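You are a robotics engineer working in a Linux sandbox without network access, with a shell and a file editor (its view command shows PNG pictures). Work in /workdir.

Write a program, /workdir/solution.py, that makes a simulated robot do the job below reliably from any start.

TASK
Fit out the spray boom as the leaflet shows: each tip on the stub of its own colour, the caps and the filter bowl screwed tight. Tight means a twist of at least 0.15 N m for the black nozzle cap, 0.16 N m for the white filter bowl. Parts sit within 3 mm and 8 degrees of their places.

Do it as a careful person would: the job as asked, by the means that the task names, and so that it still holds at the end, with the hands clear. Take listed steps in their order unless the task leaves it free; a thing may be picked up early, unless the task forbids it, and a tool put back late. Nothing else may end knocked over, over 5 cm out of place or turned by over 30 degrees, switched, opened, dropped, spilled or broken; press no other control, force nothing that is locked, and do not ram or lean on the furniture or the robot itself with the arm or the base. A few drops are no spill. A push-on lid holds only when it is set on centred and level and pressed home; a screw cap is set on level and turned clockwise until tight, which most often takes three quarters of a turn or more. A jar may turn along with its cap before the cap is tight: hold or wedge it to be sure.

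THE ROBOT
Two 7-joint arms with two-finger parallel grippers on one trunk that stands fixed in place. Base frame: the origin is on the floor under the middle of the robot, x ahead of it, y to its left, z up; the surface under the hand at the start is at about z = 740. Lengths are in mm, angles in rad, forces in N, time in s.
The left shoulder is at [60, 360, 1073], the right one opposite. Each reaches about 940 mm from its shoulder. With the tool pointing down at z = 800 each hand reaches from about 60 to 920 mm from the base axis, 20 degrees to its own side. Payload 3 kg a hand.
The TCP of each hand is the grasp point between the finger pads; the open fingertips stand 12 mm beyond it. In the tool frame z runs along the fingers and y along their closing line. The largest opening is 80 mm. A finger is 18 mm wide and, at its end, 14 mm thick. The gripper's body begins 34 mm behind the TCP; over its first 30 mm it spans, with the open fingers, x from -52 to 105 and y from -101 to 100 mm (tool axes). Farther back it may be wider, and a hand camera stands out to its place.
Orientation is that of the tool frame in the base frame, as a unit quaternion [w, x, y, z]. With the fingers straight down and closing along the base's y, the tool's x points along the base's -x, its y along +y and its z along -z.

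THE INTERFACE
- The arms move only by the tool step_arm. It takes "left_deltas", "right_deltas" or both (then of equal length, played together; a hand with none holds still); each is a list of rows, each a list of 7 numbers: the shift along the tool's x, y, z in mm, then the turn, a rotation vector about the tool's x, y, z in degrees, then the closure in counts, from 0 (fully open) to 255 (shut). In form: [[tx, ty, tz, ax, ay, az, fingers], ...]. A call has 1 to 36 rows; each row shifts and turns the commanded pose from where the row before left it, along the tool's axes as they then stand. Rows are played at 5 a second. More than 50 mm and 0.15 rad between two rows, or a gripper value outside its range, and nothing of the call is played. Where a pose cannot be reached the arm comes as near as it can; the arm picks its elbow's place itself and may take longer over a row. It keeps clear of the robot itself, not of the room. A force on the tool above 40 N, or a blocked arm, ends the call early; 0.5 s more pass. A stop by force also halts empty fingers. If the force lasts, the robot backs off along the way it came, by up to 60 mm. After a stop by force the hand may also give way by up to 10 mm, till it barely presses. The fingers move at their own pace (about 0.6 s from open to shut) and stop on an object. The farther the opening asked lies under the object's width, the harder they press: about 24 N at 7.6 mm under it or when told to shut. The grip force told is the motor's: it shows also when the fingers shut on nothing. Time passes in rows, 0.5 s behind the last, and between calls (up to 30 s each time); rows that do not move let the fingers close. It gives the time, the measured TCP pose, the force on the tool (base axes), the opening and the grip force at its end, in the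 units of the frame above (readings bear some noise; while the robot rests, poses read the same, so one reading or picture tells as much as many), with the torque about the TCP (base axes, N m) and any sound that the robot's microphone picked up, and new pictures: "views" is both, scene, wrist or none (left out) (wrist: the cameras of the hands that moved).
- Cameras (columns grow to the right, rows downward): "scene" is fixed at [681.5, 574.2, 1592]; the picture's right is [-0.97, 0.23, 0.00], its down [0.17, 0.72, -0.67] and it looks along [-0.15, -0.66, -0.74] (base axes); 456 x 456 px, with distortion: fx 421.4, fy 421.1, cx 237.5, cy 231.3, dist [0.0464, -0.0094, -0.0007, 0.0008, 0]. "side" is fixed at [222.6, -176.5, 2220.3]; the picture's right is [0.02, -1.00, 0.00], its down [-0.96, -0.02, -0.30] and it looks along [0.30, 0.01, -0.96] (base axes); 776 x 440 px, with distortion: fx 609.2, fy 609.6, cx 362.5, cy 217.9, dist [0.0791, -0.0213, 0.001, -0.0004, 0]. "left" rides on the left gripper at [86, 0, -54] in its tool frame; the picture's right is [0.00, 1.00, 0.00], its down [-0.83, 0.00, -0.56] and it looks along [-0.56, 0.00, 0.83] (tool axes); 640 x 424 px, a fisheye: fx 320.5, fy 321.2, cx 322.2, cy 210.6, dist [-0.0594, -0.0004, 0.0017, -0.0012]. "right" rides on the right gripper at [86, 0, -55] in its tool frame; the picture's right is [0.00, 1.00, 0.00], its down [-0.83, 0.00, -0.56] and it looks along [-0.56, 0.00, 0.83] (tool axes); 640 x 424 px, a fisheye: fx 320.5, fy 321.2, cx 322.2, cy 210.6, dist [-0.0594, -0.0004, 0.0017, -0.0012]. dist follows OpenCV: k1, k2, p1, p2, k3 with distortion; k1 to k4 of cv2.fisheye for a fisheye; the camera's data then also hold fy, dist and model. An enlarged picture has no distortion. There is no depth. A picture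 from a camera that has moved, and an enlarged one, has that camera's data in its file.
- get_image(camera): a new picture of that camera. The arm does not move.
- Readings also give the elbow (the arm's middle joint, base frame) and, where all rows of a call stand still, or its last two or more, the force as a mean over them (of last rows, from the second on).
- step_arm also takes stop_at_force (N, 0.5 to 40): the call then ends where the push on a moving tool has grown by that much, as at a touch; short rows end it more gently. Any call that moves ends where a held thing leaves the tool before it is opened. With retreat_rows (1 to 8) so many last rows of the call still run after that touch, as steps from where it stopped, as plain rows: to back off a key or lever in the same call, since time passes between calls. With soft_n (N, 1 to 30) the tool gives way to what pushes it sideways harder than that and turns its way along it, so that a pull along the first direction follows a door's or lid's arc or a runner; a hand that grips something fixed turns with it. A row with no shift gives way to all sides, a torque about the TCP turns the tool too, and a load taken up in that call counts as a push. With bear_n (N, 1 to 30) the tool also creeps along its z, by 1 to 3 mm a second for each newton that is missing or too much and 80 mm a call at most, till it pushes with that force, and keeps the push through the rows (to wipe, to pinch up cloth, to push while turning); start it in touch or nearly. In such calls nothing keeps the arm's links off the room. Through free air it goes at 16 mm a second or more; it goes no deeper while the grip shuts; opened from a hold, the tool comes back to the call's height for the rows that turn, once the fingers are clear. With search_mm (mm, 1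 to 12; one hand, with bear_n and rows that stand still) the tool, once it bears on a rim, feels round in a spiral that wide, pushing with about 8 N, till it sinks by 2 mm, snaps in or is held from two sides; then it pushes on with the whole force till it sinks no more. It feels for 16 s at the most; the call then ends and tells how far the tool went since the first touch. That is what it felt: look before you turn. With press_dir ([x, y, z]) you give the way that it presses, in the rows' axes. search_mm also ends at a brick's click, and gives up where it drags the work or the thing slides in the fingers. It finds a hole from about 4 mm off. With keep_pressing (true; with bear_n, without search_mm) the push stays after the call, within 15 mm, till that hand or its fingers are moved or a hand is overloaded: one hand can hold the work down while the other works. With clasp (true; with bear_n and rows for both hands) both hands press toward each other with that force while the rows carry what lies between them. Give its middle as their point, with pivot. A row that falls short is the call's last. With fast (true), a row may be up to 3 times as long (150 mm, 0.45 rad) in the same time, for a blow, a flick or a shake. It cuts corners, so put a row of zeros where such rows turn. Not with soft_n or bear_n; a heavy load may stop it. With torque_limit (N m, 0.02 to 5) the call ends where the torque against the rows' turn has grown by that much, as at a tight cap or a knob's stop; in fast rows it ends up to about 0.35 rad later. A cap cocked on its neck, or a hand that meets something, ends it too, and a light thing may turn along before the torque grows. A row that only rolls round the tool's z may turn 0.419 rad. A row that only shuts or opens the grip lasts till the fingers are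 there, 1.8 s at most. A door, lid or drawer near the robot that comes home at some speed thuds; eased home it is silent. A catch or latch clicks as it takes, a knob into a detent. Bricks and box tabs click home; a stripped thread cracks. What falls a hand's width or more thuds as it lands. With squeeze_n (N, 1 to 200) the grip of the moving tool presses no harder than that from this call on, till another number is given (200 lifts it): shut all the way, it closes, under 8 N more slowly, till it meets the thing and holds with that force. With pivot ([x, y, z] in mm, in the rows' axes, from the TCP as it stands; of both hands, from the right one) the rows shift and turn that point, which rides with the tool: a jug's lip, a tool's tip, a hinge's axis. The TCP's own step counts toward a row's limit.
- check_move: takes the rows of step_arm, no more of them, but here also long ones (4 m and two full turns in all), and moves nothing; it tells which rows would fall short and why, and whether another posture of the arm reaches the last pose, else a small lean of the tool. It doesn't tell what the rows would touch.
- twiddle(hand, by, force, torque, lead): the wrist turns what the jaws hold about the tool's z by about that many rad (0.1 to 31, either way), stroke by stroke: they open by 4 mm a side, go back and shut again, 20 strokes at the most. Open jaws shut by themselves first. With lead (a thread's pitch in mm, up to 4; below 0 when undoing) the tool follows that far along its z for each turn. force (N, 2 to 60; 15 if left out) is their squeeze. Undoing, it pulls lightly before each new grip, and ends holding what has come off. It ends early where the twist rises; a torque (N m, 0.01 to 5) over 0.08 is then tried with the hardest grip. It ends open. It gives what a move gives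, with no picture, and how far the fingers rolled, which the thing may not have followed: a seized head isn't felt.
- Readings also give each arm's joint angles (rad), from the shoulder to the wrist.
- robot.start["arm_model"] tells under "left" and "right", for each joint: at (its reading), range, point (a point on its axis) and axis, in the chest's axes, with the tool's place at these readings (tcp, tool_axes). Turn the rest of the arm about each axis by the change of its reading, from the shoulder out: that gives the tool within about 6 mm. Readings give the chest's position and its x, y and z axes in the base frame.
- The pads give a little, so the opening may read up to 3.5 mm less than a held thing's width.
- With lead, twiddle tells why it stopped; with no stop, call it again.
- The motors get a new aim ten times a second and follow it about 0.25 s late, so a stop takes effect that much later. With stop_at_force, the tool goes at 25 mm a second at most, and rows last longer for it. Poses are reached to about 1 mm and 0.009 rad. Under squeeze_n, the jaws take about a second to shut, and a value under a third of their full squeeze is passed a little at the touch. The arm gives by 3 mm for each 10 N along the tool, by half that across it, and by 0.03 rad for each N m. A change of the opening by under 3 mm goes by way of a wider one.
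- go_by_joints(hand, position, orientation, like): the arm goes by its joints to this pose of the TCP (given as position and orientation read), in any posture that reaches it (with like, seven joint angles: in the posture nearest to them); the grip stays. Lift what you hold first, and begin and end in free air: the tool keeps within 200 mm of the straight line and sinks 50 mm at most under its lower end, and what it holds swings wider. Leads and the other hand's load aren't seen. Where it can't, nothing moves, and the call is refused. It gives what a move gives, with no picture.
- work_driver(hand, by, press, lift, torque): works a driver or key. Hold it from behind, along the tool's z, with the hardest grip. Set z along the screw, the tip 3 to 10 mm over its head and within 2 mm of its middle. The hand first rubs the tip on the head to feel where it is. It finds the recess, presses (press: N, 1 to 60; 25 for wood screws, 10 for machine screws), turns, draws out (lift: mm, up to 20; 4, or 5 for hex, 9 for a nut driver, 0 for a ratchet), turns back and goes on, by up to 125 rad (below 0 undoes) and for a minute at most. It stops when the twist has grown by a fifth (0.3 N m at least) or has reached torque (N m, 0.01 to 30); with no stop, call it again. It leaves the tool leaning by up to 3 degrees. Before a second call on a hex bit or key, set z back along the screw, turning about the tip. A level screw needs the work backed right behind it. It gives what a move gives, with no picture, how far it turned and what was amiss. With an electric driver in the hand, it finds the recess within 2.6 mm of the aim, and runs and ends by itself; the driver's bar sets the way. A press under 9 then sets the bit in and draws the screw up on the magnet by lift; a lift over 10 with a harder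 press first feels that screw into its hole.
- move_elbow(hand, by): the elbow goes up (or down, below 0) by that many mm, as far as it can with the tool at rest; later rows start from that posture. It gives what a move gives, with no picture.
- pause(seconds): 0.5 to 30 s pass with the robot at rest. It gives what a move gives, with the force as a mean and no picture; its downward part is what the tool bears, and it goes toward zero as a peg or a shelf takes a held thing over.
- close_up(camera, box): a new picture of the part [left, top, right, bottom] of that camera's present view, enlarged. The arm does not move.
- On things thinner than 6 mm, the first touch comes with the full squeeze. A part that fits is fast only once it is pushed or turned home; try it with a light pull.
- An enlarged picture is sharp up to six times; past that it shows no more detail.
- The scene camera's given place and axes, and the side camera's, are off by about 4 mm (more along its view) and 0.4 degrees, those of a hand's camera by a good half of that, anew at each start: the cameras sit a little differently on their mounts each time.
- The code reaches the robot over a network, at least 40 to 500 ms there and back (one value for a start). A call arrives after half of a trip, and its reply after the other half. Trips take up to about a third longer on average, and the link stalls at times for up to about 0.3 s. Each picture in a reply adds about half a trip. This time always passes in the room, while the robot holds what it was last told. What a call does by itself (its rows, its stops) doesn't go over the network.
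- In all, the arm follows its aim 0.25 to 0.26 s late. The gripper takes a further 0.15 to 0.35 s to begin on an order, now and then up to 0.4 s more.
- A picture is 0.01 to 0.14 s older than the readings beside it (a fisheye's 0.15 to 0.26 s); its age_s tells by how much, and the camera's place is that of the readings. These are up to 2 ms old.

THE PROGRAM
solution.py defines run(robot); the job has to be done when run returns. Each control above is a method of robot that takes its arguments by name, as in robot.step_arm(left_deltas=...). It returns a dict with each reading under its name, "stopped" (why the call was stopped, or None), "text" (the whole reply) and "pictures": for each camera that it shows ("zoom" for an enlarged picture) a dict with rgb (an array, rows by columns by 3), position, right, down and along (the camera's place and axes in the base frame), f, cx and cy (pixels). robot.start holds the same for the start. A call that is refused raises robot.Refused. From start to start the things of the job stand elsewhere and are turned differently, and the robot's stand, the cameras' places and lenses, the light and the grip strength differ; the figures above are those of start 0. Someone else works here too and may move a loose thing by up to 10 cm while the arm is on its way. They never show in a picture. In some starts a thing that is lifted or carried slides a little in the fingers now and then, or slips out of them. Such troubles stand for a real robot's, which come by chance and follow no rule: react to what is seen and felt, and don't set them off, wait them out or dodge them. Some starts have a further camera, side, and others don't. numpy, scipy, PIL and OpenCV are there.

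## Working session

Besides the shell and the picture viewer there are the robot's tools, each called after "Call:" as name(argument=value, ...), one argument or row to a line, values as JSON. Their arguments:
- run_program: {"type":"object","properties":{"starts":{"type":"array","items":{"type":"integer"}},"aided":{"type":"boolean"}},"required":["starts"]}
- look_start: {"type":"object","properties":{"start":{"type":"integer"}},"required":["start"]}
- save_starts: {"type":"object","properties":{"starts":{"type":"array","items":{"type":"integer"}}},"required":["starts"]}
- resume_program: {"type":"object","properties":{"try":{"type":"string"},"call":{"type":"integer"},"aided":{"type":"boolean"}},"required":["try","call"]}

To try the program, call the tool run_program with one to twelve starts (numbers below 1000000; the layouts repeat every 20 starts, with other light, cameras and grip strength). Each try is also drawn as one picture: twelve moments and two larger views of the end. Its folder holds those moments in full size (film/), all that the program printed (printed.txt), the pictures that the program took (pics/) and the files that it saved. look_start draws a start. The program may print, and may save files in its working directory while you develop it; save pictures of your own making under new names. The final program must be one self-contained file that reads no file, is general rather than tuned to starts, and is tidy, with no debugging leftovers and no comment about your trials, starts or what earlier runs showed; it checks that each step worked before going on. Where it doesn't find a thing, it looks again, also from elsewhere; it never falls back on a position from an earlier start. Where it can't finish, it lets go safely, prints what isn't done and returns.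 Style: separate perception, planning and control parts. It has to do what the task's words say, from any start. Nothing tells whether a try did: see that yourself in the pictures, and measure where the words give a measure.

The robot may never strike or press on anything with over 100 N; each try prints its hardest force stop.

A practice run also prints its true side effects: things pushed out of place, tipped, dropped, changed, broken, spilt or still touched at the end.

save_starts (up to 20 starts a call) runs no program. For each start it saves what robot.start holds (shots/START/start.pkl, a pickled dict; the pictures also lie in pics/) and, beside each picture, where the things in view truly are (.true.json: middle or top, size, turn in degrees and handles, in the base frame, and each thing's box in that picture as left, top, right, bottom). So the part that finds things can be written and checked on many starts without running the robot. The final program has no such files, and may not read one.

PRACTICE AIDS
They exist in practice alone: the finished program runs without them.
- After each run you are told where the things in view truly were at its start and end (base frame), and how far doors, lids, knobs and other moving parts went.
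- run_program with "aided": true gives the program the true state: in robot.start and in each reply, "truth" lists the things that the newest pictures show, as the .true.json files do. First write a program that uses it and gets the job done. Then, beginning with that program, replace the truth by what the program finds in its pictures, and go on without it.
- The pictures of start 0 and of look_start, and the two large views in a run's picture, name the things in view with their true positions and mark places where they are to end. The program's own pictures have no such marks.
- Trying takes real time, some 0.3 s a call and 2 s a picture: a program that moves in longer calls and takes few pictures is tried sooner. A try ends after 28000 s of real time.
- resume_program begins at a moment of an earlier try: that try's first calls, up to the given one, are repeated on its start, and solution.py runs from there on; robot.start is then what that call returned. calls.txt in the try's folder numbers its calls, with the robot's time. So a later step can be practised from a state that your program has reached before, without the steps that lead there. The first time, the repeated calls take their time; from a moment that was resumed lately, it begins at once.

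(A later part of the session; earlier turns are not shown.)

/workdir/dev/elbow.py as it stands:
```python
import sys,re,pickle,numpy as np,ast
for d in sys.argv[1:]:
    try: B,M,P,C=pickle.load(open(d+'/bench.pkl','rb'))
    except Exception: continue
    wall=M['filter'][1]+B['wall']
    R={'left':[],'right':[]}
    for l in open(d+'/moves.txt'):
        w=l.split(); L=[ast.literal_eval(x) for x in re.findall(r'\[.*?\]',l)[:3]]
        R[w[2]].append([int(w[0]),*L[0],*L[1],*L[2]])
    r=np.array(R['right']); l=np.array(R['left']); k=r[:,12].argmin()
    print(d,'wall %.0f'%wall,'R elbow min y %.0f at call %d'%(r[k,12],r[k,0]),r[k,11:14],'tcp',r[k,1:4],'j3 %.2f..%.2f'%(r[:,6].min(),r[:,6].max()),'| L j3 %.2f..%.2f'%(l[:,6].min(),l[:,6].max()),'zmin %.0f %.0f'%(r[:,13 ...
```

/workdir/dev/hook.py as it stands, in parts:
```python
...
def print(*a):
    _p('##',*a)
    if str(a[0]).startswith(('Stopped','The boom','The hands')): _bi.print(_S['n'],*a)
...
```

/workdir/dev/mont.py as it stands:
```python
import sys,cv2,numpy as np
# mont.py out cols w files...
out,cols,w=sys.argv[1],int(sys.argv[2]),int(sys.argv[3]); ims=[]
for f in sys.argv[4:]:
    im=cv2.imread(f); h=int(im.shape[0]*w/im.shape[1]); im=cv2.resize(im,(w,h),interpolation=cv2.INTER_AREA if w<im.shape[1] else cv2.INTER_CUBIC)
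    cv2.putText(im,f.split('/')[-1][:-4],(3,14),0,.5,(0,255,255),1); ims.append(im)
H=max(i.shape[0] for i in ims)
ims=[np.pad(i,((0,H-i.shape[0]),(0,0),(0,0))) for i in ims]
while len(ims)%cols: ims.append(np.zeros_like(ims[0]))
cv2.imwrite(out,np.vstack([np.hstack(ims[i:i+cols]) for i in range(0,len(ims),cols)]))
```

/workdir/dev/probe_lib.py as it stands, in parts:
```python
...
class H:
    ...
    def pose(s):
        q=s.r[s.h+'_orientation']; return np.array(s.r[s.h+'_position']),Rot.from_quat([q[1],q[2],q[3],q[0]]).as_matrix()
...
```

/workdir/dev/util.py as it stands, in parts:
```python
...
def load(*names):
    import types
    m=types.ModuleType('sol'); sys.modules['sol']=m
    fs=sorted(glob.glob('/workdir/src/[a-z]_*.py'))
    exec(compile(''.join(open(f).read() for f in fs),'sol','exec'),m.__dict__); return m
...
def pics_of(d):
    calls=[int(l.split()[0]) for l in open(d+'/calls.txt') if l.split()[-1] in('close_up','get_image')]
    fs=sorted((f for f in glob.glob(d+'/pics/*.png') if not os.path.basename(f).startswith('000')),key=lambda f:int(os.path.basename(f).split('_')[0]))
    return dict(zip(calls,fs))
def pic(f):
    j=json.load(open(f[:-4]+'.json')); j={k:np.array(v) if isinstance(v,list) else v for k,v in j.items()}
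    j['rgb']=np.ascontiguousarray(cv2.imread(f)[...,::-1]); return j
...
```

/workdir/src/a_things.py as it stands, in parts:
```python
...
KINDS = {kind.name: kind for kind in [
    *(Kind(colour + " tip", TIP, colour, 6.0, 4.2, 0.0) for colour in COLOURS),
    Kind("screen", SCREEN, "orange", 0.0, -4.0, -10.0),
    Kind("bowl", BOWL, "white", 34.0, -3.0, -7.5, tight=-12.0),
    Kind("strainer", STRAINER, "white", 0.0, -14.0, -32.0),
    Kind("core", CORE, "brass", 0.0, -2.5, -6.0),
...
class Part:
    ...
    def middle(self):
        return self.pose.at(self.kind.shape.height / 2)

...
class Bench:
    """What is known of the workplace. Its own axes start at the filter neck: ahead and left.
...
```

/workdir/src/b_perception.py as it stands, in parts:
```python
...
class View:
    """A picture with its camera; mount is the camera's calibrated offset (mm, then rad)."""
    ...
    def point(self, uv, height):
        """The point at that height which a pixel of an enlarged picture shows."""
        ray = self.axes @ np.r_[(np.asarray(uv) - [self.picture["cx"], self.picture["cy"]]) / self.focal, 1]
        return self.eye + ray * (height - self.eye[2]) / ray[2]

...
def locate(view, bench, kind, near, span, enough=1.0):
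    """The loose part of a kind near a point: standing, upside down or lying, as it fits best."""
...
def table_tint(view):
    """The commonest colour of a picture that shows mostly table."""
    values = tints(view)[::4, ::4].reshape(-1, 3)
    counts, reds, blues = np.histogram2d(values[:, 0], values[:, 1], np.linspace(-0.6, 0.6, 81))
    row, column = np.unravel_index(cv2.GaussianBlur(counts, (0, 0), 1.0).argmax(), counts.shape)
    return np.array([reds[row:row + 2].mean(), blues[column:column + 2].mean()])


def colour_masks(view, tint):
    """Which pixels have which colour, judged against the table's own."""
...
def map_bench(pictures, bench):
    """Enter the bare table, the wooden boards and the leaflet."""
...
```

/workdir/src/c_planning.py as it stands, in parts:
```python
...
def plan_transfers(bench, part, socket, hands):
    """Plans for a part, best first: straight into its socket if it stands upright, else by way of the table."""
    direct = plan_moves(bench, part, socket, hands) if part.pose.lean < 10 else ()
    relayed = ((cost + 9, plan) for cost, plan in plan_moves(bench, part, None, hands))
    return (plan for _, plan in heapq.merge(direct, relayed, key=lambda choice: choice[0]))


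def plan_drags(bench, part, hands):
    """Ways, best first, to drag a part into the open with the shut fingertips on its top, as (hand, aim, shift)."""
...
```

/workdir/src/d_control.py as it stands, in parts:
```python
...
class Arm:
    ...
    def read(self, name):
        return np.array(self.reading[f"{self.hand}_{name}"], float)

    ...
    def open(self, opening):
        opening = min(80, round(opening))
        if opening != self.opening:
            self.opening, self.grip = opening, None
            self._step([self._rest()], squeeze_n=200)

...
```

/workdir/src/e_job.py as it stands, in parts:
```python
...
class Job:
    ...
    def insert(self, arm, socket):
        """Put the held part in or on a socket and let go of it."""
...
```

```bash
cd /workdir; python3 dev/elbow.py runs/028_start42; grep -v "^\[.*\]      " runs/028_start42/log.txt | cut -c1-230 | sed -n 1,60p
```

```text
runs/028_start42 wall -678 R elbow min y -635 at call 836 [ 228.5 -634.9 1138.6] tcp [ 536.6 -268.9  997.3] j3 -2.18..0.32 | L j3 -0.15..1.35 zmin 1094 1262
[  64 p 24     64s   110r] survey wall -618.0 leaf (array([ 931.89, -127.98,  744.  ]), array([1.  , 0.01, 0.  ]), 210.0) boards [[666.0, 278.0, 89.0, 97.0, 59.0, 0.0, 760.0], [656.0, -446.0, 90.0, 100.0, 29.0, 0.0, 752.0]]
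[ 106 p 24    146s   166r] ## round 0 ([-30.0, 321.0, 1385.0], [-0.32, -0.56, 0.06, 2.8, 0.04, 0.9, -0.3]) ([321.0, -269.0, 1246.0], [0.33, 0.76, 0.04, 1.13, -0.03, 1.25, 0.37])
[ 148 p 24    210s   214r] ## round 1 ([-18.0, 302.0, 1384.0], [-0.45, -0.56, 0.2, 2.8, 0.13, 0.89, -0.36]) ([318.0, -257.0, 1245.0], [0.42, 0.77, -0.1, 1.12, 0.08, 1.26, 0.32])
[ 191 p 24    275s   261r] ## round 2 ([-14.0, 279.0, 1382.0], [-0.58, -0.57, 0.33, 2.79, 0.22, 0.91, -0.44]) ([310.0, -238.0, 1245.0], [0.52, 0.78, -0.26, 1.12, 0.2, 1.26, 0.27])
[ 235 p 24    340s   312r] ## round 3 ([-6.0, 255.0, 1375.0], [-0.7, -0.6, 0.46, 2.8, 0.32, 0.92, -0.51]) ([308.0, -225.0, 1238.0], [0.63, 0.81, -0.45, 1.11, 0.33, 1.29, 0.21])
[ 277 p 24    404s   360r] ## round 4 ([-2.0, 233.0, 1369.0], [-0.8, -0.64, 0.56, 2.79, 0.4, 0.95, -0.57]) ([303.0, -202.0, 1224.0], [0.77, 0.88, -0.71, 1.09, 0.55, 1.34, 0.13])
[ 319 p 24    468s   410r] ## round 5 ([7.0, 217.0, 1358.0], [-0.89, -0.67, 0.65, 2.79, 0.47, 0.98, -0.63]) ([380.0, -364.0, 1146.0], [2.86, -1.33, -1.59, 1.05, -1.35, 1.67, 0.78])
[ 320 p 24    472s   413r]    stop step_arm stopped in row 11 (right hand): the arm was blocked (forearm on something outside); the commanded pose is now  [[0.5, -0.4, 0.1], [0.4, 0.8, 0.1]]
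[ 320 p 24    472s   413r] ## T the right hand was stopped: stopped in row 11 (right hand): the arm was blocked (forearm on something outside); the commanded pose is now the measured one
[ 321 p 24    474s   415r]    stop step_arm stopped in row 4 (right hand): the arm was blocked (forearm on something outside); the commanded pose is now t [[0.5, -1.0, 0.3], [-0.4, 0.2, -0.9]]
[ 321 p 24    474s   415r] ## T the right hand was stopped: stopped in row 4 (right hand): the arm was blocked (forearm on something outside); the commanded pose is now the measured one
[ 322 p 24    477s   416r]    stop step_arm stopped in row 4 (right hand): the arm was blocked (forearm on something outside); the commanded pose is now t [[0.2, 0.3, -0.1], [0.1, 0.4, 0.8]]
[ 322 p 24    477s   416r] ## T the right hand was stopped: stopped in row 4 (right hand): the arm was blocked (forearm on something outside); the commanded pose is now the measured one
[ 323 p 24    479s   418r]    stop step_arm stopped in row 4 (right hand): the arm was blocked (forearm on something outside); the commanded pose is now t [[0.1, 0.1, 0.3], [-0.5, 0.1, 0.6]]
[ 323 p 24    479s   418r] ## T the right hand was stopped: stopped in row 4 (right hand): the arm was blocked (forearm on something outside); the commanded pose is now the measured one
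[ 324 p 24    482s   420r]    stop step_arm stopped in row 4 (right hand): the arm was blocked (forearm on something outside); the commanded pose is now t [[-0.4, -0.4, 1.1], [-0.2, 0.1, 0.2]]
[ 324 p 24    482s   420r] ## T the right hand was stopped: stopped in row 4 (right hand): the arm was blocked (forearm on something outside); the commanded pose is now the measured one
[ 325 p 24    484s   421r]    stop step_arm stopped in row 4 (right hand): the arm was blocked (forearm on something outside); the commanded pose is now t [[1.3, 0.6, -1.4], [1.3, -1.1, 0.1]]
[ 325 p 24    484s   421r] ## T the right hand was stopped: stopped in row 4 (right hand): the arm was blocked (forearm on something outside); the commanded pose is now the measured one
[ 326 p 24    486s   423r]    stop step_arm stopped in row 4 (right hand): the arm was blocked (forearm on something outside); the commanded pose is now t [[-0.1, -0.2, 0.2], [0.8, -0.9, -0.7]]
[ 326 p 24    486s   423r] ## T the right hand was stopped: stopped in row 4 (right hand): the arm was blocked (forearm on something outside); the commanded pose is now the measured one
[ 327 p 24    489s   425r]    stop step_arm stopped in row 4 (right hand): the arm was blocked (forearm on something outside); the commanded pose is now t [[0.0, -0.8, 1.2], [-0.5, -0.2, -0.1]]
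[ 327 p 24    489s   425r] ## T the right hand was stopped: stopped in row 4 (right hand): the arm was blocked (forearm on something outside); the commanded pose is now the measured one
[ 328 p 24    492s   427r]    stop step_arm stopped in row 4 (right hand): the arm was blocked (forearm on something outside); the commanded pose is now t [[-0.2, -0.1, -0.8], [0.1, 0.2, -0.2]]
[ 328 p 24    492s   427r] ## T the right hand was stopped: stopped in row 4 (right hand): the arm was blocked (forearm on something outside); the commanded pose is now the measured one
[ 332 p 24    497s   431r]    stop step_arm stopped in row 5 (right hand): the arm was blocked (forearm on something outside); the commanded pose is now t [[-0.1, 0.0, -0.5], [-0.5, 0.3, -0.3]]
[ 332 p 24    497s   431r] ## T the right hand was stopped: stopped in row 5 (right hand): the arm was blocked (forearm on something outside); the commanded pose is now the measured one
[ 334 p 24    500s   434r]    stop step_arm stopped in row 4 (right hand): the arm was blocked (forearm on something outside); the commanded pose is now t [[-0.9, 0.5, -0.2], [0.3, 0.7, 0.5]]
[ 334 p 24    500s   434r] ## T the right hand was stopped: stopped in row 4 (right hand): the arm was blocked (forearm on something outside); the commanded pose is now the measured one
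[ 336 p 24    502s   436r]    stop step_arm stopped in row 4 (right hand): the arm was blocked (forearm on something outside); the commanded pose is now t [[-0.1, -0.9, -0.2], [0.1, 0.2, 0.2]]
[ 336 p 24    502s   436r] ## T the right hand was stopped: stopped in row 4 (right hand): the arm was blocked (forearm on something outside); the commanded pose is now the measured one
[ 338 p 24    504s   438r]    stop step_arm stopped in row 5 (right hand): the arm was blocked; the commanded pose is now the measured one [[0.9, 1.0, -0.5], [0.1, 0.3, -0.3]]
[ 338 p 24    504s   438r] ## T the right hand was stopped: stopped in row 5 (right hand): the arm was blocked; the commanded pose is now the measured one
[ 350 p 24    521s   450r] ## round 6 ([7.0, 217.0, 1358.0], [-0.89, -0.67, 0.65, 2.79, 0.47, 0.98, -0.63]) ([375.0, -364.0, 1145.0], [2.86, -1.35, -1.57, 1.04, -1.38, 1.69, 0.78])
[ 351 p 24    525s   452r]    stop step_arm stopped in row 11 (right hand): the arm was blocked (forearm on something outside); the commanded pose is now  [[0.6, -0.2, -1.1], [-0.5, 0.3, -0.2]]
[ 351 p 24    525s   452r] ## T the right hand was stopped: stopped in row 11 (right hand): the arm was blocked (forearm on something outside); the commanded pose is now the measured one
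[ 352 p 24    527s   454r]    stop step_arm stopped in row 4 (right hand): the arm was blocked (forearm on something outside); the commanded pose is now t [[0.0, -0.2, 0.3], [0.0, 0.5, 1.1]]
[ 352 p 24    527s   454r] ## T the right hand was stopped: stopped in row 4 (right hand): the arm was blocked (forearm on something outside); the commanded pose is now the measured one
[ 353 p 24    529s   455r]    stop step_arm stopped in row 4 (right hand): the arm was blocked (forearm on something outside); the commanded pose is now t [[-0.9, -0.7, 0.3], [1.2, 0.5, -0.1]]
[ 353 p 24    529s   455r] ## T the right hand was stopped: stopped in row 4 (right hand): the arm was blocked (forearm on something outside); the commanded pose is now the measured one
[ 354 p 24    532s   456r]    stop step_arm stopped in row 4 (right hand): the arm was blocked (forearm on something outside); the commanded pose is now t [[-0.5, 0.1, 1.1], [0.1, 0.6, 0.2]]
[ 354 p 24    532s   456r] ## T the right hand was stopped: stopped in row 4 (right hand): the arm was blocked (forearm on something outside); the commanded pose is now the measured one
[ 355 p 24    534s   457r]    stop step_arm stopped in row 4 (right hand): the arm was blocked (forearm on something outside); the commanded pose is now t [[0.5, 0.2, -0.3], [0.2, 0.8, 0.6]]
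[ 355 p 24    534s   457r] ## T the right hand was stopped: stopped in row 4 (right hand): the arm was blocked (forearm on something outside); the commanded pose is now the measured one
[ 356 p 24    536s   458r]    stop step_arm stopped in row 4 (right hand): the arm was blocked (forearm on something outside); the commanded pose is now t [[0.2, 0.6, 1.0], [1.2, 0.6, 0.6]]
[ 356 p 24    536s   458r] ## T the right hand was stopped: stopped in row 4 (right hand): the arm was blocked (forearm on something outside); the commanded pose is now the measured one
[ 357 p 24    540s   460r]    stop step_arm stopped in row 4 (right hand): the arm was blocked (forearm on something outside); the commanded pose is now t [[1.0, -0.9, 0.8], [0.5, 0.1, 0.4]]
[ 357 p 24    540s   460r] ## T the right hand was stopped: stopped in row 4 (right hand): the arm was blocked (forearm on something outside); the commanded pose is now the measured one
[ 358 p 24    542s   461r]    stop step_arm stopped in row 4 (right hand): the arm was blocked (forearm on something outside); the commanded pose is now t [[-0.8, -0.2, -0.9], [-1.0, 0.0, -0.5]]
[ 358 p 24    542s   461r] ## T the right hand was stopped: stopped in row 4 (right hand): the arm was blocked (forearm on something outside); the commanded pose is now the measured one
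[ 359 p 24    544s   462r]    stop step_arm stopped in row 4 (right hand): the arm was blocked (forearm on something outside); the commanded pose is now t [[1.7, -0.1, 0.7], [0.4, 0.0, 0.0]]
[ 359 p 24    544s   462r] ## T the right hand was stopped: stopped in row 4 (right hand): the arm was blocked (forearm on something outside); the commanded pose is now the measured one
[ 363 p 24    549s   466r]    stop step_arm stopped in row 5 (right hand): the arm was blocked (forearm on something outside); the commanded pose is now t [[0.1, -0.2, -0.7], [-0.8, -0.1, -0.2]]
[ 363 p 24    549s   466r] ## T the right hand was stopped: stopped in row 5 (right hand): the arm was blocked (forearm on something outside); the commanded pose is now the measured one
[ 365 p 24    551s   468r]    stop step_arm stopped in row 4 (right hand): the arm was blocked (forearm on something outside); the commanded pose is now t [[0.6, -0.1, -0.2], [-0.2, 0.0, 0.6]]
[ 365 p 24    551s   468r] ## T the right hand was stopped: stopped in row 4 (right hand): the arm was blocked (forearm on something outside); the commanded pose is now the measured one
[ 367 p 24    554s   470r]    stop step_arm stopped in row 4 (right hand): the arm was blocked (forearm on something outside); the commanded pose is now t [[0.2, -0.1, -0.2], [0.4, 0.6, -0.6]]
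[ 367 p 24    554s   470r] ## T the right hand was stopped: stopped in row 4 (right hand): the arm was blocked (forearm on something outside); the commanded pose is now the measured one
[ 369 p 24    557s   471r]    stop step_arm stopped in row 5 (right hand): the arm was blocked (forearm on something outside); the commanded pose is now t [[0.3, -0.9, -0.1], [-0.7, -0.4, -0.3]]
[ 369 p 24    557s   471r] ## T the right hand was stopped: stopped in row 5 (right hand): the arm was blocked (forearm on something outside); the commanded pose is now the measured one
```

```bash
cd /workdir; awk '$1>255 && $1<322 && $3=="right"' runs/028_start42/moves.txt | cut -c1-140; python3 - <<'E'
import re,ast,glob,numpy as np
for d in sorted(glob.glob('/workdir/runs/02[36]_start*')):
    try: L=open(d+'/moves.txt').read().splitlines()
    except: continue
    last={}; out=[]
    for l in L:
        w=l.split(); A=[ast.literal_eval(x) for x in re.findall(r'\[.*?\]',l)[:3]]; j=A[1]
        if abs(j[2])>0.75 and abs(last.get(w[2],[0,0,0])[2])<=0.75: out.append(f"{w[0]}{w[2][0]} {last[w[2]][2]:.2f}->{j[2]:.2f} (j2 {j[1]:.2f})")
        last[w[2]]=j
    print(d[-11:],out)
E
```

```text
257 step_arm right 11 [416.7, -152.8, 1012.4] [0.855, -0.349, -0.328, 2.585, -0.141, 0.895, 0.635] [56.5, -404.8, 1394.0] 80.1 [0.02, -0.01,
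259 step_arm right 10 [416.5, -351.3, 1012.2] [0.593, -0.609, -0.576, 2.733, -0.386, 0.976, 0.33] [-17.3, -467.4, 1373.2] 80.1 [0.02, 0.04, 
261 step_arm right 10 [415.9, -548.1, 1012.7] [0.44, -0.578, -0.904, 2.588, -0.534, 1.007, -0.07] [-29.4, -472.0, 1365.5] 80.1 [-0.01, -0.03
263 step_arm right 10 [607.0, -549.1, 1010.7] [0.689, 0.311, -1.086, 2.026, 0.33, 0.99, -0.56] [208.0, -332.2, 1362.2] 80.1 [0.0, 0.0, 0.0] 
265 step_arm right 10 [606.6, -350.2, 1012.9] [1.077, 0.124, -1.079, 2.152, 0.138, 0.932, -0.08] [159.9, -324.7, 1381.8] 80.1 [0.01, 0.0, 0.
267 step_arm right 10 [605.7, -153.0, 1011.4] [1.262, 0.276, -0.953, 2.011, 0.269, 0.983, 0.178] [163.9, -254.9, 1361.4] 80.1 [0.0, 0.0, -0.
269 step_arm right 9 [776.2, -153.2, 1011.2] [0.724, 0.82, -0.714, 1.175, 0.517, 1.319, 0.052] [301.1, -219.4, 1243.2] 80.1 [0.01, 0.01, -0.
271 step_arm right 10 [776.3, -351.0, 1011.9] [0.576, 0.733, -0.801, 1.368, 0.531, 1.255, -0.255] [305.3, -271.2, 1268.0] 80.1 [-0.01, 0.0, 
273 step_arm right 10 [775.3, -548.7, 1012.0] [0.236, 0.82, -0.78, 1.211, 0.562, 1.319, -0.511] [336.5, -354.3, 1245.3] 80.1 [-0.04, -0.04, 
275 step_arm right 16 [783.7, -88.2, 844.7] [0.853, 1.07, -0.709, 1.269, 0.651, 0.894, 0.319] [300.9, -159.9, 1173.1] 80.1 [0.03, 0.0, 0.0] 
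277 step_arm right 9 [769.3, -96.0, 999.0] [0.77, 0.885, -0.712, 1.091, 0.546, 1.342, 0.134] [303.2, -201.7, 1224.4] 80.1 [-0.03, 0.01, 0.01
278 step_arm right 16 [399.7, -380.6, 1001.0] [0.757, -0.794, -0.833, 2.77, -0.646, 1.073, 0.445] [-35.3, -531.6, 1333.9] 80.1 [0.02, 0.01, 
299 step_arm right 11 [414.9, -152.9, 1013.2] [1.185, -0.421, -0.649, 2.581, -0.316, 0.927, 0.771] [80.9, -443.0, 1386.6] 80.1 [-0.02, 0.02,
301 step_arm right 10 [416.4, -351.1, 1010.9] [0.845, -0.733, -0.815, 2.716, -0.593, 1.061, 0.492] [-9.1, -526.1, 1343.9] 80.1 [0.02, -0.03,
303 step_arm right 10 [415.8, -548.2, 1011.9] [0.66, -0.782, -1.087, 2.564, -0.757, 1.141, 0.099] [-49.2, -534.8, 1324.4] 80.1 [0.01, -0.03,
305 step_arm right 10 [606.0, -549.0, 1012.0] [1.58, -0.557, -1.772, 2.004, -0.621, 1.101, 0.086] [141.4, -540.1, 1331.5] 80.1 [0.04, 0.0, -
307 step_arm right 10 [605.5, -351.5, 1012.4] [1.768, -0.447, -1.662, 2.131, -0.524, 1.031, 0.387] [168.7, -483.7, 1356.6] 80.1 [-0.01, -0.0
309 step_arm right 10 [606.4, -151.6, 1013.1] [2.346, -0.487, -1.861, 1.984, -0.536, 1.072, 0.728] [236.5, -424.6, 1338.9] 80.1 [0.01, 0.01,
311 step_arm right 9 [776.2, -153.6, 1012.1] [2.862, -0.929, -2.176, 1.154, -0.731, 1.396, 0.59] [350.2, -374.4, 1223.8] 80.1 [0.02, -0.02, 
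313 step_arm right 10 [777.3, -351.6, 1010.9] [2.471, -0.86, -2.107, 1.344, -0.733, 1.337, 0.368] [312.0, -470.8, 1247.7] 80.1 [-0.03, -0.02
315 step_arm right 10 [776.0, -549.9, 1012.3] [2.293, -0.925, -2.145, 1.185, -0.749, 1.395, 0.065] [298.1, -523.2, 1225.3] 80.1 [-0.02, 0.02
317 step_arm right 16 [783.8, -88.4, 845.6] [2.859, -1.319, -1.981, 1.223, -1.344, 1.211, 1.108] [381.2, -375.3, 1120.2] 80.1 [-0.05, -0.01,
319 step_arm right 9 [768.2, -96.2, 997.4] [2.857, -1.33, -1.588, 1.052, -1.353, 1.674, 0.78] [379.5, -364.4, 1146.3] 80.1 [-0.01, 0.02, 0.0
320 step_arm right 16 [539.2, -257.2, 999.0] [1.899, -1.377, -1.318, 2.253, -1.267, 1.634, 1.04] [232.8, -624.9, 1149.2] 80.1 [0.02, 0.0, 0.
321 step_arm right 10 [529.5, -249.3, 999.1] [1.895, -1.365, -1.312, 2.281, -1.257, 1.621, 1.061] [234.1, -625.3, 1158.5] 80.1 [0.01, 0.05, 
023_start13 ['328l -0.38->-0.89 (j2 -0.84)', '387l -0.73->-0.89 (j2 -0.83)', '448r 0.49->1.55 (j2 0.19)']
023_start15 ['411l 0.69->-1.32 (j2 0.50)', '417l -0.75->-0.95 (j2 0.51)', '505r 0.30->-2.39 (j2 0.72)', '629r -0.71->-0.88 (j2 0.57)']
023_start17 ['230l -0.59->-0.87 (j2 0.35)', '233l 0.33->0.90 (j2 0.84)']
/023_start2 ['654l -0.40->-0.76 (j2 -0.73)']
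/023_start3 ['455l 0.28->0.97 (j2 0.73)']
/023_start4 []
/023_start5 []
/023_start8 ['31r 0.54->0.79 (j2 0.46)']
026_start20 []
026_start23 ['304l -0.29->-0.78 (j2 -0.75)', '403l -0.58->-0.80 (j2 -0.76)']
026_start28 ['29r 0.54->0.79 (j2 0.48)']
026_start29 ['238l 0.38->-1.11 (j2 1.21)', '672l -0.75->-0.80 (j2 0.72)']
026_start31 []
026_start32 []
026_start34 []
026_start36 []
026_start38 []
```

```bash
cd /workdir; python3 - <<'E'
import sys; sys.path.insert(0,'dev')
from util import *
d='runs/027_start41'
P=pics_of(d); T={int(l.split()[0]):float(l.split()[1]) for l in open(d+'/calls.txt')}
for k,f in P.items():
    j=json.load(open(f[:-4]+'.json'))
    if 520<T[k]<900: print(k,T[k],os.path.basename(f),np.round(j['position']).tolist(),round(j['f']))
E
```

```text
349 528.6 390_zoom.png [516.0, 128.0, 917.0] 1176
361 542.2 402_zoom.png [509.0, 129.0, 945.0] 1530
364 549.2 405_zoom.png [494.0, 357.0, 891.0] 1841
365 549.9 406_zoom.png [494.0, 357.0, 891.0] 493
376 566.0 418_zoom.png [517.0, 127.0, 907.0] 1422
381 572.3 423_zoom.png [517.0, 128.0, 905.0] 1432
389 580.7 431_zoom.png [516.0, 128.0, 934.0] 1848
392 586.1 434_zoom.png [484.0, 313.0, 891.0] 1844
393 586.9 436_zoom.png [484.0, 312.0, 891.0] 493
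407 610.8 450_zoom.png [466.0, 16.0, 1053.0] 493
410 626.3 454_zoom.png [473.0, 265.0, 890.0] 1839
411 627.0 455_zoom.png [473.0, 265.0, 890.0] 493
422 643.1 466_zoom.png [516.0, 40.0, 904.0] 1420
429 650.5 473_zoom.png [516.0, 41.0, 934.0] 1848
432 659.5 477_zoom.png [468.0, 246.0, 890.0] 1844
433 660.4 478_zoom.png [468.0, 246.0, 890.0] 493
442 674.3 487_zoom.png [517.0, -116.0, 906.0] 1437
449 681.9 494_zoom.png [516.0, -116.0, 935.0] 1848
452 692.9 498_zoom.png [509.0, 194.0, 871.0] 1839
453 693.7 499_zoom.png [509.0, 194.0, 871.0] 493
470 754.5 517_zoom.png [419.0, 149.0, 1052.0] 493
473 764.9 520_zoom.png [515.0, 200.0, 870.0] 1841
474 765.6 521_zoom.png [515.0, 200.0, 870.0] 493
480 811.6 528_zoom.png [517.0, 200.0, 870.0] 1841
481 812.3 529_zoom.png [517.0, 200.0, 870.0] 493
487 860.0 536_zoom.png [516.0, 200.0, 870.0] 1839
488 861.0 537_zoom.png [516.0, 200.0, 870.0] 493
```

```bash
cd /workdir; p=runs/027_start41/pics; python3 dev/mont.py /tmp/a.png 3 400 $p/450_zoom.png $p/498_zoom.png $p/499_zoom.png $p/517_zoom.png $p/520_zoom.png $p/521_zoom.png; sed -n 394,408p runs/027_start41/calls.txt | tr '\n' ';'; sed -n 453,471p runs/027_start41/calls.txt | tr '\n' ';'
```

```text
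394 587.6 s check_move;395 588.6 s step_arm;396 590.4 s step_arm;397 592.7 s step_arm;398 593.7 s step_arm;399 595.7 s step_arm;400 597.2 s step_arm;401 600.4 s step_arm;402 602.4 s step_arm;403 604.2 s step_arm;404 608.3 s go_by_joints;405 608.4 s check_move;406 610.8 s step_arm;407 610.8 s close_up;408 623.2 s check_move;453 693.7 s close_up;454 724.9 s step_arm;455 725.0 s check_move;456 731.2 s step_arm;457 732.4 s step_arm;458 733.3 s step_arm;459 734.3 s step_arm;460 735.3 s step_arm;461 736.2 s step_arm;462 737.2 s step_arm;463 739.8 s step_arm;464 744.2 s step_arm;465 745.2 s step_arm;466 746.5 s step_arm;467 747.5 s step_arm;468 747.6 s check_move;469 754.4 s step_arm;470 754.5 s close_up;471 762.1 s check_move;
```

View /tmp/a.png

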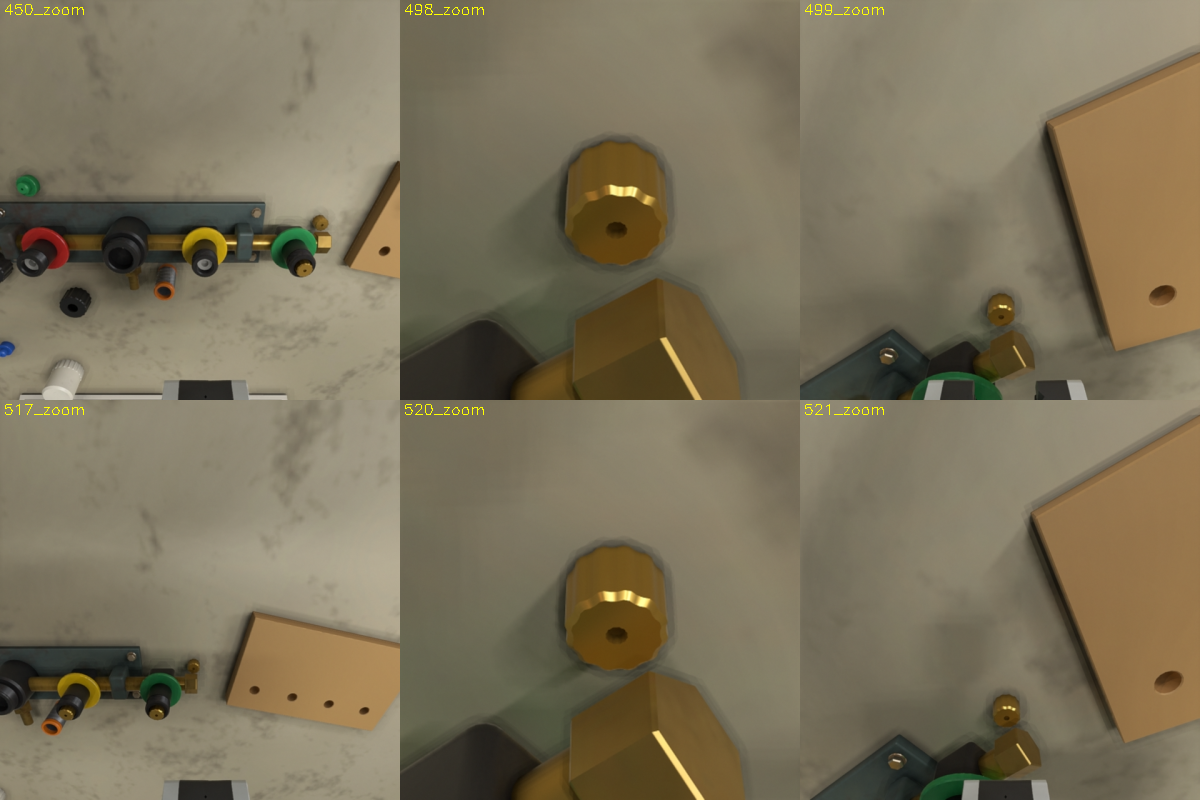

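```bash
cd /workdir; cat > dev/t_41.py <<'E'
import sys; sys.path.insert(0,'dev')
from util import *
S=load()
d='runs/027_start41/pics/'
b=S.Bench({c:np.array([600.,y,816]) for c,y in zip(S.COLOURS,(105,18.5,-138.5,-225))})
b.wall=-626
fs=sorted(glob.glob(d+'0[0-9][0-9]_zoom.png')+glob.glob(d+'1[0-2][0-9]_zoom.png'))
pics=[]
for f in fs:
    v=S.View(pic(f))
    if abs(v.focal-493)<3 and v.eye[2]<1100: pics.append((v,S.colour_masks(v,S.table_tint(v))))
print(len(pics)); S.map_bench(pics,b); print(np.round(b.boards),b.leaflet)
for s in b.sockets.values():
    if s.name!='filter': s.fitted={S.KINDS['strainer'],S.KINDS['core']}
pickle.dump({k:v for k,v in b.__dict__.items() if k not in('sockets',)},open('/tmp/b41.pkl','wb'))
for n in (498,520):
    v=S.View(pic(d+f'{n}_zoom.png')); near=v.point((340,330),746)
    p=S.locate(v,b,S.KINDS['core'],near,9); print(n,p.middle,p.pose.lean,p.score)
    b.parts=[p]; hands={'left':(0,0),'right':(0,1)}
    t=time.time(); pl=next(S.plan_transfers(b,p,b.sockets['blue'],hands),None); print('plan',pl,time.time()-t)
    t=time.time()
    for dr in S.islice(S.plan_drags(b,p,hands),3): print(dr, (np.r_[p.middle[:2],752]-dr[1].position)@dr[1].axes)
    print(time.time()-t)
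E
python3 dev/t_41.py
```

```text
15
[[ 604.  283.   77.   96.   58.    0.  760.]
 [ 575. -406.   90.  100.   27.    0.  752.]] (array([878.36, -67.  , 744.  ]), array([ 1.  , -0.08,  0.  ]), 210.0)
498 [588.32 140.16 746.  ] 0.0 0.8016482591629028
plan None 3.9033453464508057
51.30008602142334
520 [590.69 140.16 746.  ] 0.0 0.8150786757469177
plan None 3.87536883354187
43.43410015106201
```

```bash
cd /workdir; cat > dev/lp.py <<'E'
import sys; sys.path.insert(0,'/workdir/dev')
from util import *
d='/workdir/runs/'+sys.argv[1]
P=pics_of(d); T={int(l.split()[0]):float(l.split()[1]) for l in open(d+'/calls.txt')}
for k,f in P.items():
    j=json.load(open(f[:-4]+'.json'))
    if float(sys.argv[2])<T[k]<float(sys.argv[3]): print(k,T[k],os.path.basename(f)[:-9],np.round(j['position']).astype(int).tolist(),round(j['f']),end=' | ')
E
python3 dev/lp.py 027_start41 205 520
```

```text
157 219.4 182 [519, -160, 916] 1166 | 168 232.2 194 [508, -162, 947] 1542 | 172 240.3 199 [608, 213, 884] 1758 | 173 241.2 200 [608, 213, 884] 493 | 188 263.9 216 [644, 242, 883] 1758 | 189 264.9 217 [644, 241, 884] 493 | 197 277.2 226 [516, 39, 918] 1173 | 204 285.9 234 [509, 42, 947] 1540 | 207 290.0 237 [621, 262, 883] 1756 | 210 293.3 240 [572, 213, 1052] 493 | 213 298.0 244 [330, 42, 1066] 493 | 216 300.9 247 [330, 241, 1066] 493 | 219 303.8 250 [330, 440, 1067] 493 | 222 306.7 253 [520, 440, 1068] 493 | 225 309.6 256 [520, 241, 1066] 493 | 228 312.5 259 [519, 42, 1066] 493 | 231 315.0 263 [635, 41, 1037] 493 | 234 317.9 266 [692, 241, 1066] 493 | 237 320.8 269 [689, 441, 1067] 493 | 241 327.1 273 [331, -157, 1069] 493 | 244 330.0 276 [330, -358, 1067] 493 | 247 332.9 280 [330, -557, 1068] 493 | 250 335.8 283 [521, -556, 1068] 493 | 254 339.6 287 [523, -356, 1068] 493 | 257 342.5 290 [520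, -158, 1067] 493 | 260 345.2 293 [691, -158, 1067] 493 | 263 348.1 296 [691, -357, 1067] 493 | 266 351.0 300 [690, -555, 1068] 493 | 269 386.4 304 [552, 115, 877] 1753 | 270 387.1 305 [552, 115, 877] 493 | 281 407.1 317 [425, -51, 898] 1084 | 288 417.7 324 [296, -48, 1054] 493 | 291 423.7 328 [341, -112, 877] 1751 | 292 424.9 329 [341, -112, 877] 493 | 304 447.0 342 [343, -113, 878] 1760 | 305 448.2 343 [343, -113, 878] 493 | 318 478.4 357 [497, 4, 876] 1738 | 319 479.3 358 [497, 4, 876] 493 | 331 501.8 371 [375, 50, 785] 1127 | 338 513.6 378 [344, 2, 883] 1758 | 339 514.5 379 [344, 2, 883] 493 | 
```

```bash
cd /workdir; p=runs/027_start41/pics; python3 dev/mont.py /tmp/a.png 4 310 $(for n in 199 216 237 240 304 305 317 324 328 342 357 371; do echo $p/${n}_zoom.png; done)
```

```text
(no output)
```

View /tmp/a.png

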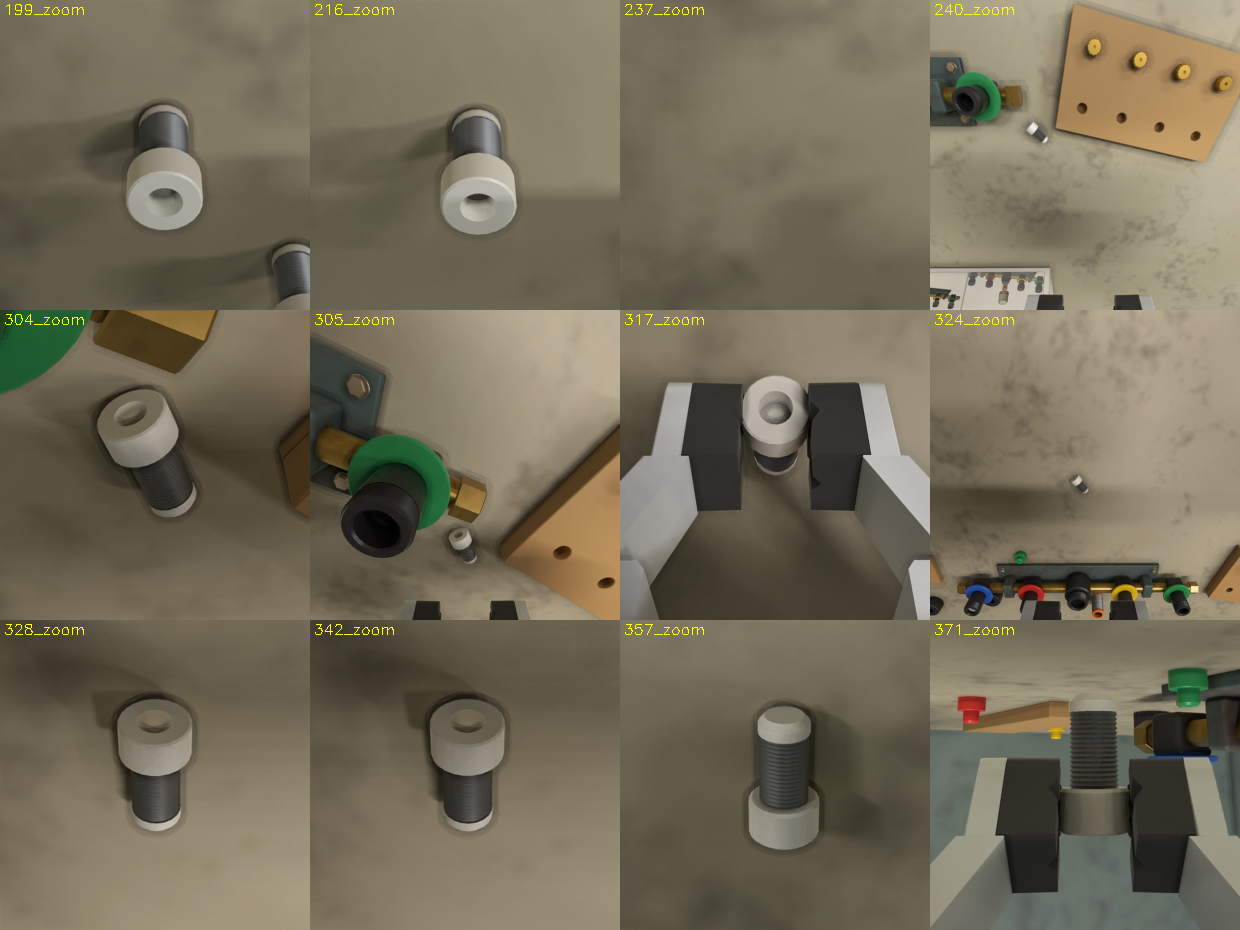

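```bash
cd /workdir; sed -n 173,188p runs/027_start41/calls.txt | tr '\n' ';'; echo; sed -n 292,331p runs/027_start41/calls.txt | tr '\n' ';'; echo; grep -h -B6 "did not get hold" runs/02[36]_start*/log.txt | cut -c1-200 | head -70
```

```text
173 241.2 s close_up;174 241.9 s check_move;175 243.1 s step_arm;176 244.8 s step_arm;177 247.4 s step_arm;178 248.4 s step_arm;179 249.3 s step_arm;180 252.0 s step_arm;181 253.2 s step_arm;182 254.5 s step_arm;183 257.1 s step_arm;184 259.1 s step_arm;185 260.0 s go_by_joints;186 260.7 s check_move;187 263.9 s step_arm;188 263.9 s close_up;
292 424.9 s close_up;293 427.0 s check_move;294 428.3 s step_arm;295 430.7 s step_arm;296 433.1 s step_arm;297 434.1 s step_arm;298 435.4 s step_arm;299 439.3 s step_arm;300 440.7 s step_arm;301 443.1 s go_by_joints;302 444.3 s check_move;303 446.9 s step_arm;304 447.0 s close_up;305 448.2 s close_up;306 450.9 s check_move;307 453.2 s step_arm;308 456.0 s step_arm;309 457.0 s step_arm;310 458.6 s step_arm;311 459.5 s step_arm;312 463.2 s step_arm;313 464.6 s step_arm;314 469.1 s go_by_joints;315 472.8 s step_arm;316 472.9 s check_move;317 478.3 s step_arm;318 478.4 s close_up;319 479.3 s close_up;320 481.2 s check_move;321 482.5 s step_arm;322 485.4 s step_arm;323 488.7 s step_arm;324 489.7 s step_arm;325 490.7 s step_arm;326 491.6 s step_arm;327 492.6 s step_arm;328 494.6 s step_arm;329 496.2 s step_arm;330 501.7 s step_arm;331 501.8 s close_up;
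[ 427 p 88    688s   930r]   picked op 18.5 grip [-11.78   0.     6.18] pitch -106.6 elbow [ 379.9 -298.3 1096.8]
[ 429 p 89    694s   944r]   held score 0.66 shift [-0.62 -0.77  0.69] turn 0.0 ERR [-0.41 -0.17  0.19] tilt 53
[ 431 p 89    700s   952r]   let go at [ 508.09 -134.69  747.32] lean 52.5 F [-0.9  0.4  0.8] op 18.5
[ 436 p 90    706s   964r]   looked around [ 508.09 -134.69  747.32] known 7
[ 441 p 92    714s   977r] sight True right blue tip [ 494.42 -146.07  748.59] lean 121 dir -140 score 0.56 ERR [-0.58 -0.07  0.59] tilt 122 known 7
[ 442 p 92    714s   979r]   plan right RELAY pick [ 490.8 -149.1  757.3] yaw 40 tilt -33 op 33 place [ 512.1 -131.8  758.2] yaw 40 tilt 51
[ 447 p 92    725s   985r] ## Trouble: the fingers did not get hold of the blue tip
--
[ 531 p103    943s  1206r]    stop twiddle the twist at the wrist rose to the torque asked for [[0.2, 0.5, -0.7], [-0.1, 0.6, 1.1]]
[ 532 p103    946s  1207r]   twist right 12 (7.086, True) [ 699.8 -137.7  852.9] yaw 19 tilt 0
[ 535 p104    947s  1211r]   fitted cap red rise -9.0 score 1.00 ERR [-0.14  0.29  1.22] tilt 0
[ 535 p104    947s  1211r] ## Fitted: cap on the red socket
[ 540 p106    954s  1222r] sight True right cap [ 494.45 -479.76  751.  ] lean 0 dir 0 score 0.74 ERR [-0.55  0.24  0.  ] tilt 0 known 5
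[ 541 p106    954s  1224r]   plan right direct pick [ 494.5 -479.8  759.9] yaw 0 tilt 0 op 45 place [ 699.8 -224.7  829.1] yaw 0 tilt 0
[ 546 p106    966s  1229r] ## Trouble: the fingers did not get hold of the cap
--
[ 613 p117   1218s  1400r]    stop twiddle the twist at the wrist rose to the torque asked for [[-0.1, 0.6, -0.1], [0.7, 0.2, -0.2]]
[ 614 p117   1222s  1403r]   twist left 12 (7.208, True) [599.8 117.9 852.6] yaw -24 tilt 0
[ 617 p118   1224s  1407r]   fitted cap yellow rise -9.7 score 1.00 
[ 617 p118   1224s  1407r] ## Fitted: cap on the yellow socket
[ 622 p120   1233s  1418r] sight True right cap [ 662.46 -179.52  751.  ] lean 0 dir 0 score 0.74 ERR [ 0.46 -0.52  0.  ] tilt 0 known 23
[ 623 p120   1233s  1419r]   plan right direct pick [ 662.5 -179.5  759.9] yaw 0 tilt 0 op 45 place [ 600.  -125.4  829.1] yaw 15 tilt 0
[ 628 p120   1246s  1425r] ## Trouble: the fingers did not get hold of the cap
--
[ 213 p 58    346s   545r]   held score 0.60 shift [ 0.12 -0.16  0.19] turn 0.0 ERR [ 0.19 -0.36  0.49] tilt 1
[ 216 p 58    352s   549r]   let go at [649.9   18.28 798.29] lean 0.2 F [-0.3 -0.3 -1.1] op 13.2
[ 221 p 59    358s   556r]   fitted strainer yellow rise -32.3 score 1.00 ERR [-0.09  0.06 -0.25] tilt 1
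[ 221 p 59    358s   556r] ## Fitted: strainer on the yellow socket
[ 225 p 61    366s   583r] sight True left core [637.02 303.92 766.  ] lean 0 dir 0 score 0.73 ERR [ 0.02 -0.08  0.  ] tilt 0 known 18
[ 226 p 61    366s   587r]   plan left direct pick [637.  303.9 778.4] yaw 0 tilt 0 op 27 place [649.7 105.1 829.6] yaw -15 tilt 0
[ 237 p 61    390s   599r] ## Trouble: the fingers did not get hold of the core
--
[ 337 p 81    512s   763r]    stop step_arm stopped in row 5 (right hand): the force on the tool changed by as much as was asked; the commanded pose now l [[-0.8, 0.6, 0.9], [0.0, 0.0, 0.0]]
[ 337 p 81    512s   763r]   let go at [600.61  55.06 818.38] lean 0.4 F [0. 0. 0.] op 18.5
[ 342 p 82    516s   769r]   fitted green tip green rise 0.7 score 1.00 ERR [-0.84  0.15  0.27] tilt 0
[ 342 p 82    516s   769r] ## Fitted: green tip on the green socket
[ 346 p 84    525s   787r] sight True right yellow tip [551.04 -81.94 748.65] lean 0 dir 0 score 0.87 ERR [0.04 0.06 0.65] tilt 0 known 10
[ 347 p 84    525s   789r]   plan right direct pick [551.  -81.9 762.9] yaw 0 tilt 0 op 25 place [600.1 -31.8 838. ] yaw 15 tilt 0
[ 359 p 84    545s   799r] ## Trouble: the fingers did not get hold of the yellow tip
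--
[ 136 p 42    214s   354r]      cap [ 721.9 -272.4  751. ] 0 0.81
[ 136 p 42    214s   354r]      cap [ 470.1 -503.6  751. ] 0 0.65
[ 139 p 42    246s   378r]   unwinding [558.2  25.9 822.8] yaw 15 tilt 0 [ 0.36  0.63  0.31  1.89 -0.3   0.67  0.59]
[ 143 p 42    254s   383r] ## unwound right [ 480.2 -150.  1000. ] yaw 0 tilt 0 [-0.13 -0.17  0.59  2.42  0.12  0.86  0.37]
[ 147 p 44    258s   393r] sight True right strainer [566.74  30.24 753.  ] lean 0 dir 0 score 0.76 ERR [0.74 0.24 0.  ] tilt 0 known 18
[ 148 p 44    258s   395r]   plan right direct pick [566.7  30.2 771.4] yaw 15 tilt 0 op 28 place [600.1 -94.6 829.7] yaw 15 tilt 0
[ 153 p 44    273s   401r] ## Trouble: the fingers did not get hold of the strainer
--
[ 191 p 49    276s   437r]    stop step_arm stopped in row 10 (right hand): the force on the tool changed by as much as was asked; the commanded pose now  [[-0.7, 0.2, -0.2], [-0.1, -0.1, 0.9]]
[ 191 p 49    276s   437r]   let go at [ 651.02 -187.9   800.04] lean 0.3 F [-0.1 -0.1  0.9] op 13.3
[ 196 p 50    281s   446r]   fitted strainer red rise -32.8 score 1.00 ERR [-0.22 -0.12 -0.77] tilt 1
[ 196 p 50    281s   446r] ## Fitted: strainer on the red socket
[ 200 p 52    287s   458r] sight True right strainer [483.6   52.24 753.  ] lean 0 dir 0 score 0.72 ERR [-0.4   0.24  0.  ] tilt 0 known 16
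[ 201 p 52    287s   459r]   plan right direct pick [483.6  52.2 771.4] yaw 15 tilt 0 op 28 place [ 649.6 -275.1  829.8] yaw 15 tilt 0
[ 213 p 52    306s   474r] ## Trouble: the fingers did not get hold of the strainer
--
[ 129 p 42    176s   298r]      cap [657.9 -27.2 751. ] 0 0.84
[ 129 p 42    176s   298r]      cap [732.6 -18.  751. ] 0 0.82
[ 129 p 42    176s   298r]      cap [ 756.1 -533.2  751. ] 0 0.80
[ 129 p 42    176s   298r]      cap [ 749.4 -326.5  751. ] 0 0.78
[ 134 p 44    201s   323r] sight True right strainer [458.85  33.62 753.  ] lean 0 dir 0 score 0.73 ERR [0.85 0.62 0.  ] tilt 0 known 18
[ 135 p 44    201s   324r]   plan right direct pick [458.9  33.6 771.4] yaw 15 tilt 0 op 28 place [ 600.  -137.7  829.8] yaw 15 tilt 0
[ 146 p 44    220s   339r] ## Trouble: the fingers did not get hold of the strainer
--
[ 458 p 86    610s   858r]   held score 0.69 shift [-0.24 -0.54 -0.35] turn 0.0 ERR [-0.25 -0.14 -0.  ] tilt 0
[ 465 p 86    618s   866r]   let go at [ 600.05 -138.7   815.95] lean 0.0 F [-0.3  0.8  0.7] op 18.2
[ 470 p 87    623s   872r]   fitted red tip red rise 0.4 score 1.00 ERR [-0.29  0.92  0.09] tilt 0
[ 470 p 87    623s   872r] ## Fitted: red tip on the red socket
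[ 474 p 89    628s   885r] sight True right yellow tip [ 503.83 -413.2   748.65] lean 0 dir 0 score 0.88 ERR [-0.17 -0.2   0.65] tilt 0 known 8
[ 475 p 89    628s   887r]   plan right direct pick [ 503.8 -413.2  754.4] yaw 0 tilt 0 op 33 place [600.   18.4 829.5] yaw 15 tilt 0
```

```bash
cd /workdir; for f in $(grep -l -E "left the (fingers|tool)" runs/*/log.txt); do echo "== $f"; grep -B3 -A4 -E "left the tool" $f | cut -c1-170 | grep -v -E "unwinding|unwound|sight True left strainer" ; done | head -120
```

```text
== runs/020_start6/log.txt
[ 487 p105    830s  1133r] ## Fitted: cap on the green socket
[ 491 p107    837s  1146r] sight True right cap [ 777.66 -648.35  751.  ] lean 0 dir 0 score 0.71  known 6
[ 492 p107    837s  1148r]   plan right direct pick [ 777.2 -648.4  761. ] yaw 0 tilt -8 op 45 place [ 649.7 -324.7  830.1] yaw 0 tilt -8
[ 500 p107    853s  1156r]    stop step_arm stopped in row 4 (right hand): the held thing left the tool; the commanded pose is now the measured one [[-0.2, -0.2, 0.9], [0
[ 500 p107    853s  1156r] ## Trouble: the cap has left the fingers
[ 504 p108    857s  1161r]   looked around [ 777.2 -648.2  785.4] known 6
[ 508 p110    863s  1172r] sight True right cap [ 776.89 -647.04  751.  ] lean 0 dir 0 score 0.71  known 6
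[ 509 p110    863s  1174r]   plan right direct pick [ 776.4 -647.   761. ] yaw 0 tilt -8 op 45 place [ 649.7 -324.7  830.1] yaw 0 tilt -8
== runs/026_start32/log.txt
[ 198 p 56    288s   496r]   plan left direct pick [826.5 120.1 773.2] yaw -15 tilt -14 op 28 place [ 648.9 -187.2  831.6] yaw -30 tilt -14
[ 204 p 56    300s   506r]   picked op 12.9 grip [ 7.41 -0.   32.88] pitch 13.8 elbow [ 358.1  255.5 1149.7]
[ 205 p 56    303s   509r]    stop step_arm stopped in row 10 (left hand): the held thing left the tool; the commanded pose is now the measured one [[-0.8, -1.1, -0.6], [
[ 205 p 56    303s   509r] ## Trouble: the strainer has left the fingers
[ 212 p 57    313s   524r]   looked around [ 695.7 -103.1  856.3] known 15
--
[ 398 p 88    610s   944r] sight True right core [510.8  -30.52 746.  ] lean 0 dir 0 score 0.76 ERR [-0.2   0.48  0.  ] tilt 0 known 12
[ 399 p 88    610s   945r]   plan right direct pick [510.8 -30.5 758.4] yaw 15 tilt 0 op 27 place [ 649.4 -274.7  829.6] yaw 15 tilt 0
[ 405 p 88    622s   951r]   picked op 12.6 grip [-0.02  0.   18.9 ] pitch -0.0 elbow [ 285.7 -277.5 1291.6]
[ 406 p 88    624s   952r]    stop step_arm stopped in row 9 (right hand): the held thing left the tool; the commanded pose is now the measured one [[0.1, -1.7, 0.7], [0.
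[ 406 p 88    624s   952r] ## Trouble: the core has left the fingers
[ 414 p 89    634s   966r]   looked around [ 623.5 -228.6  845.1] known 12
```

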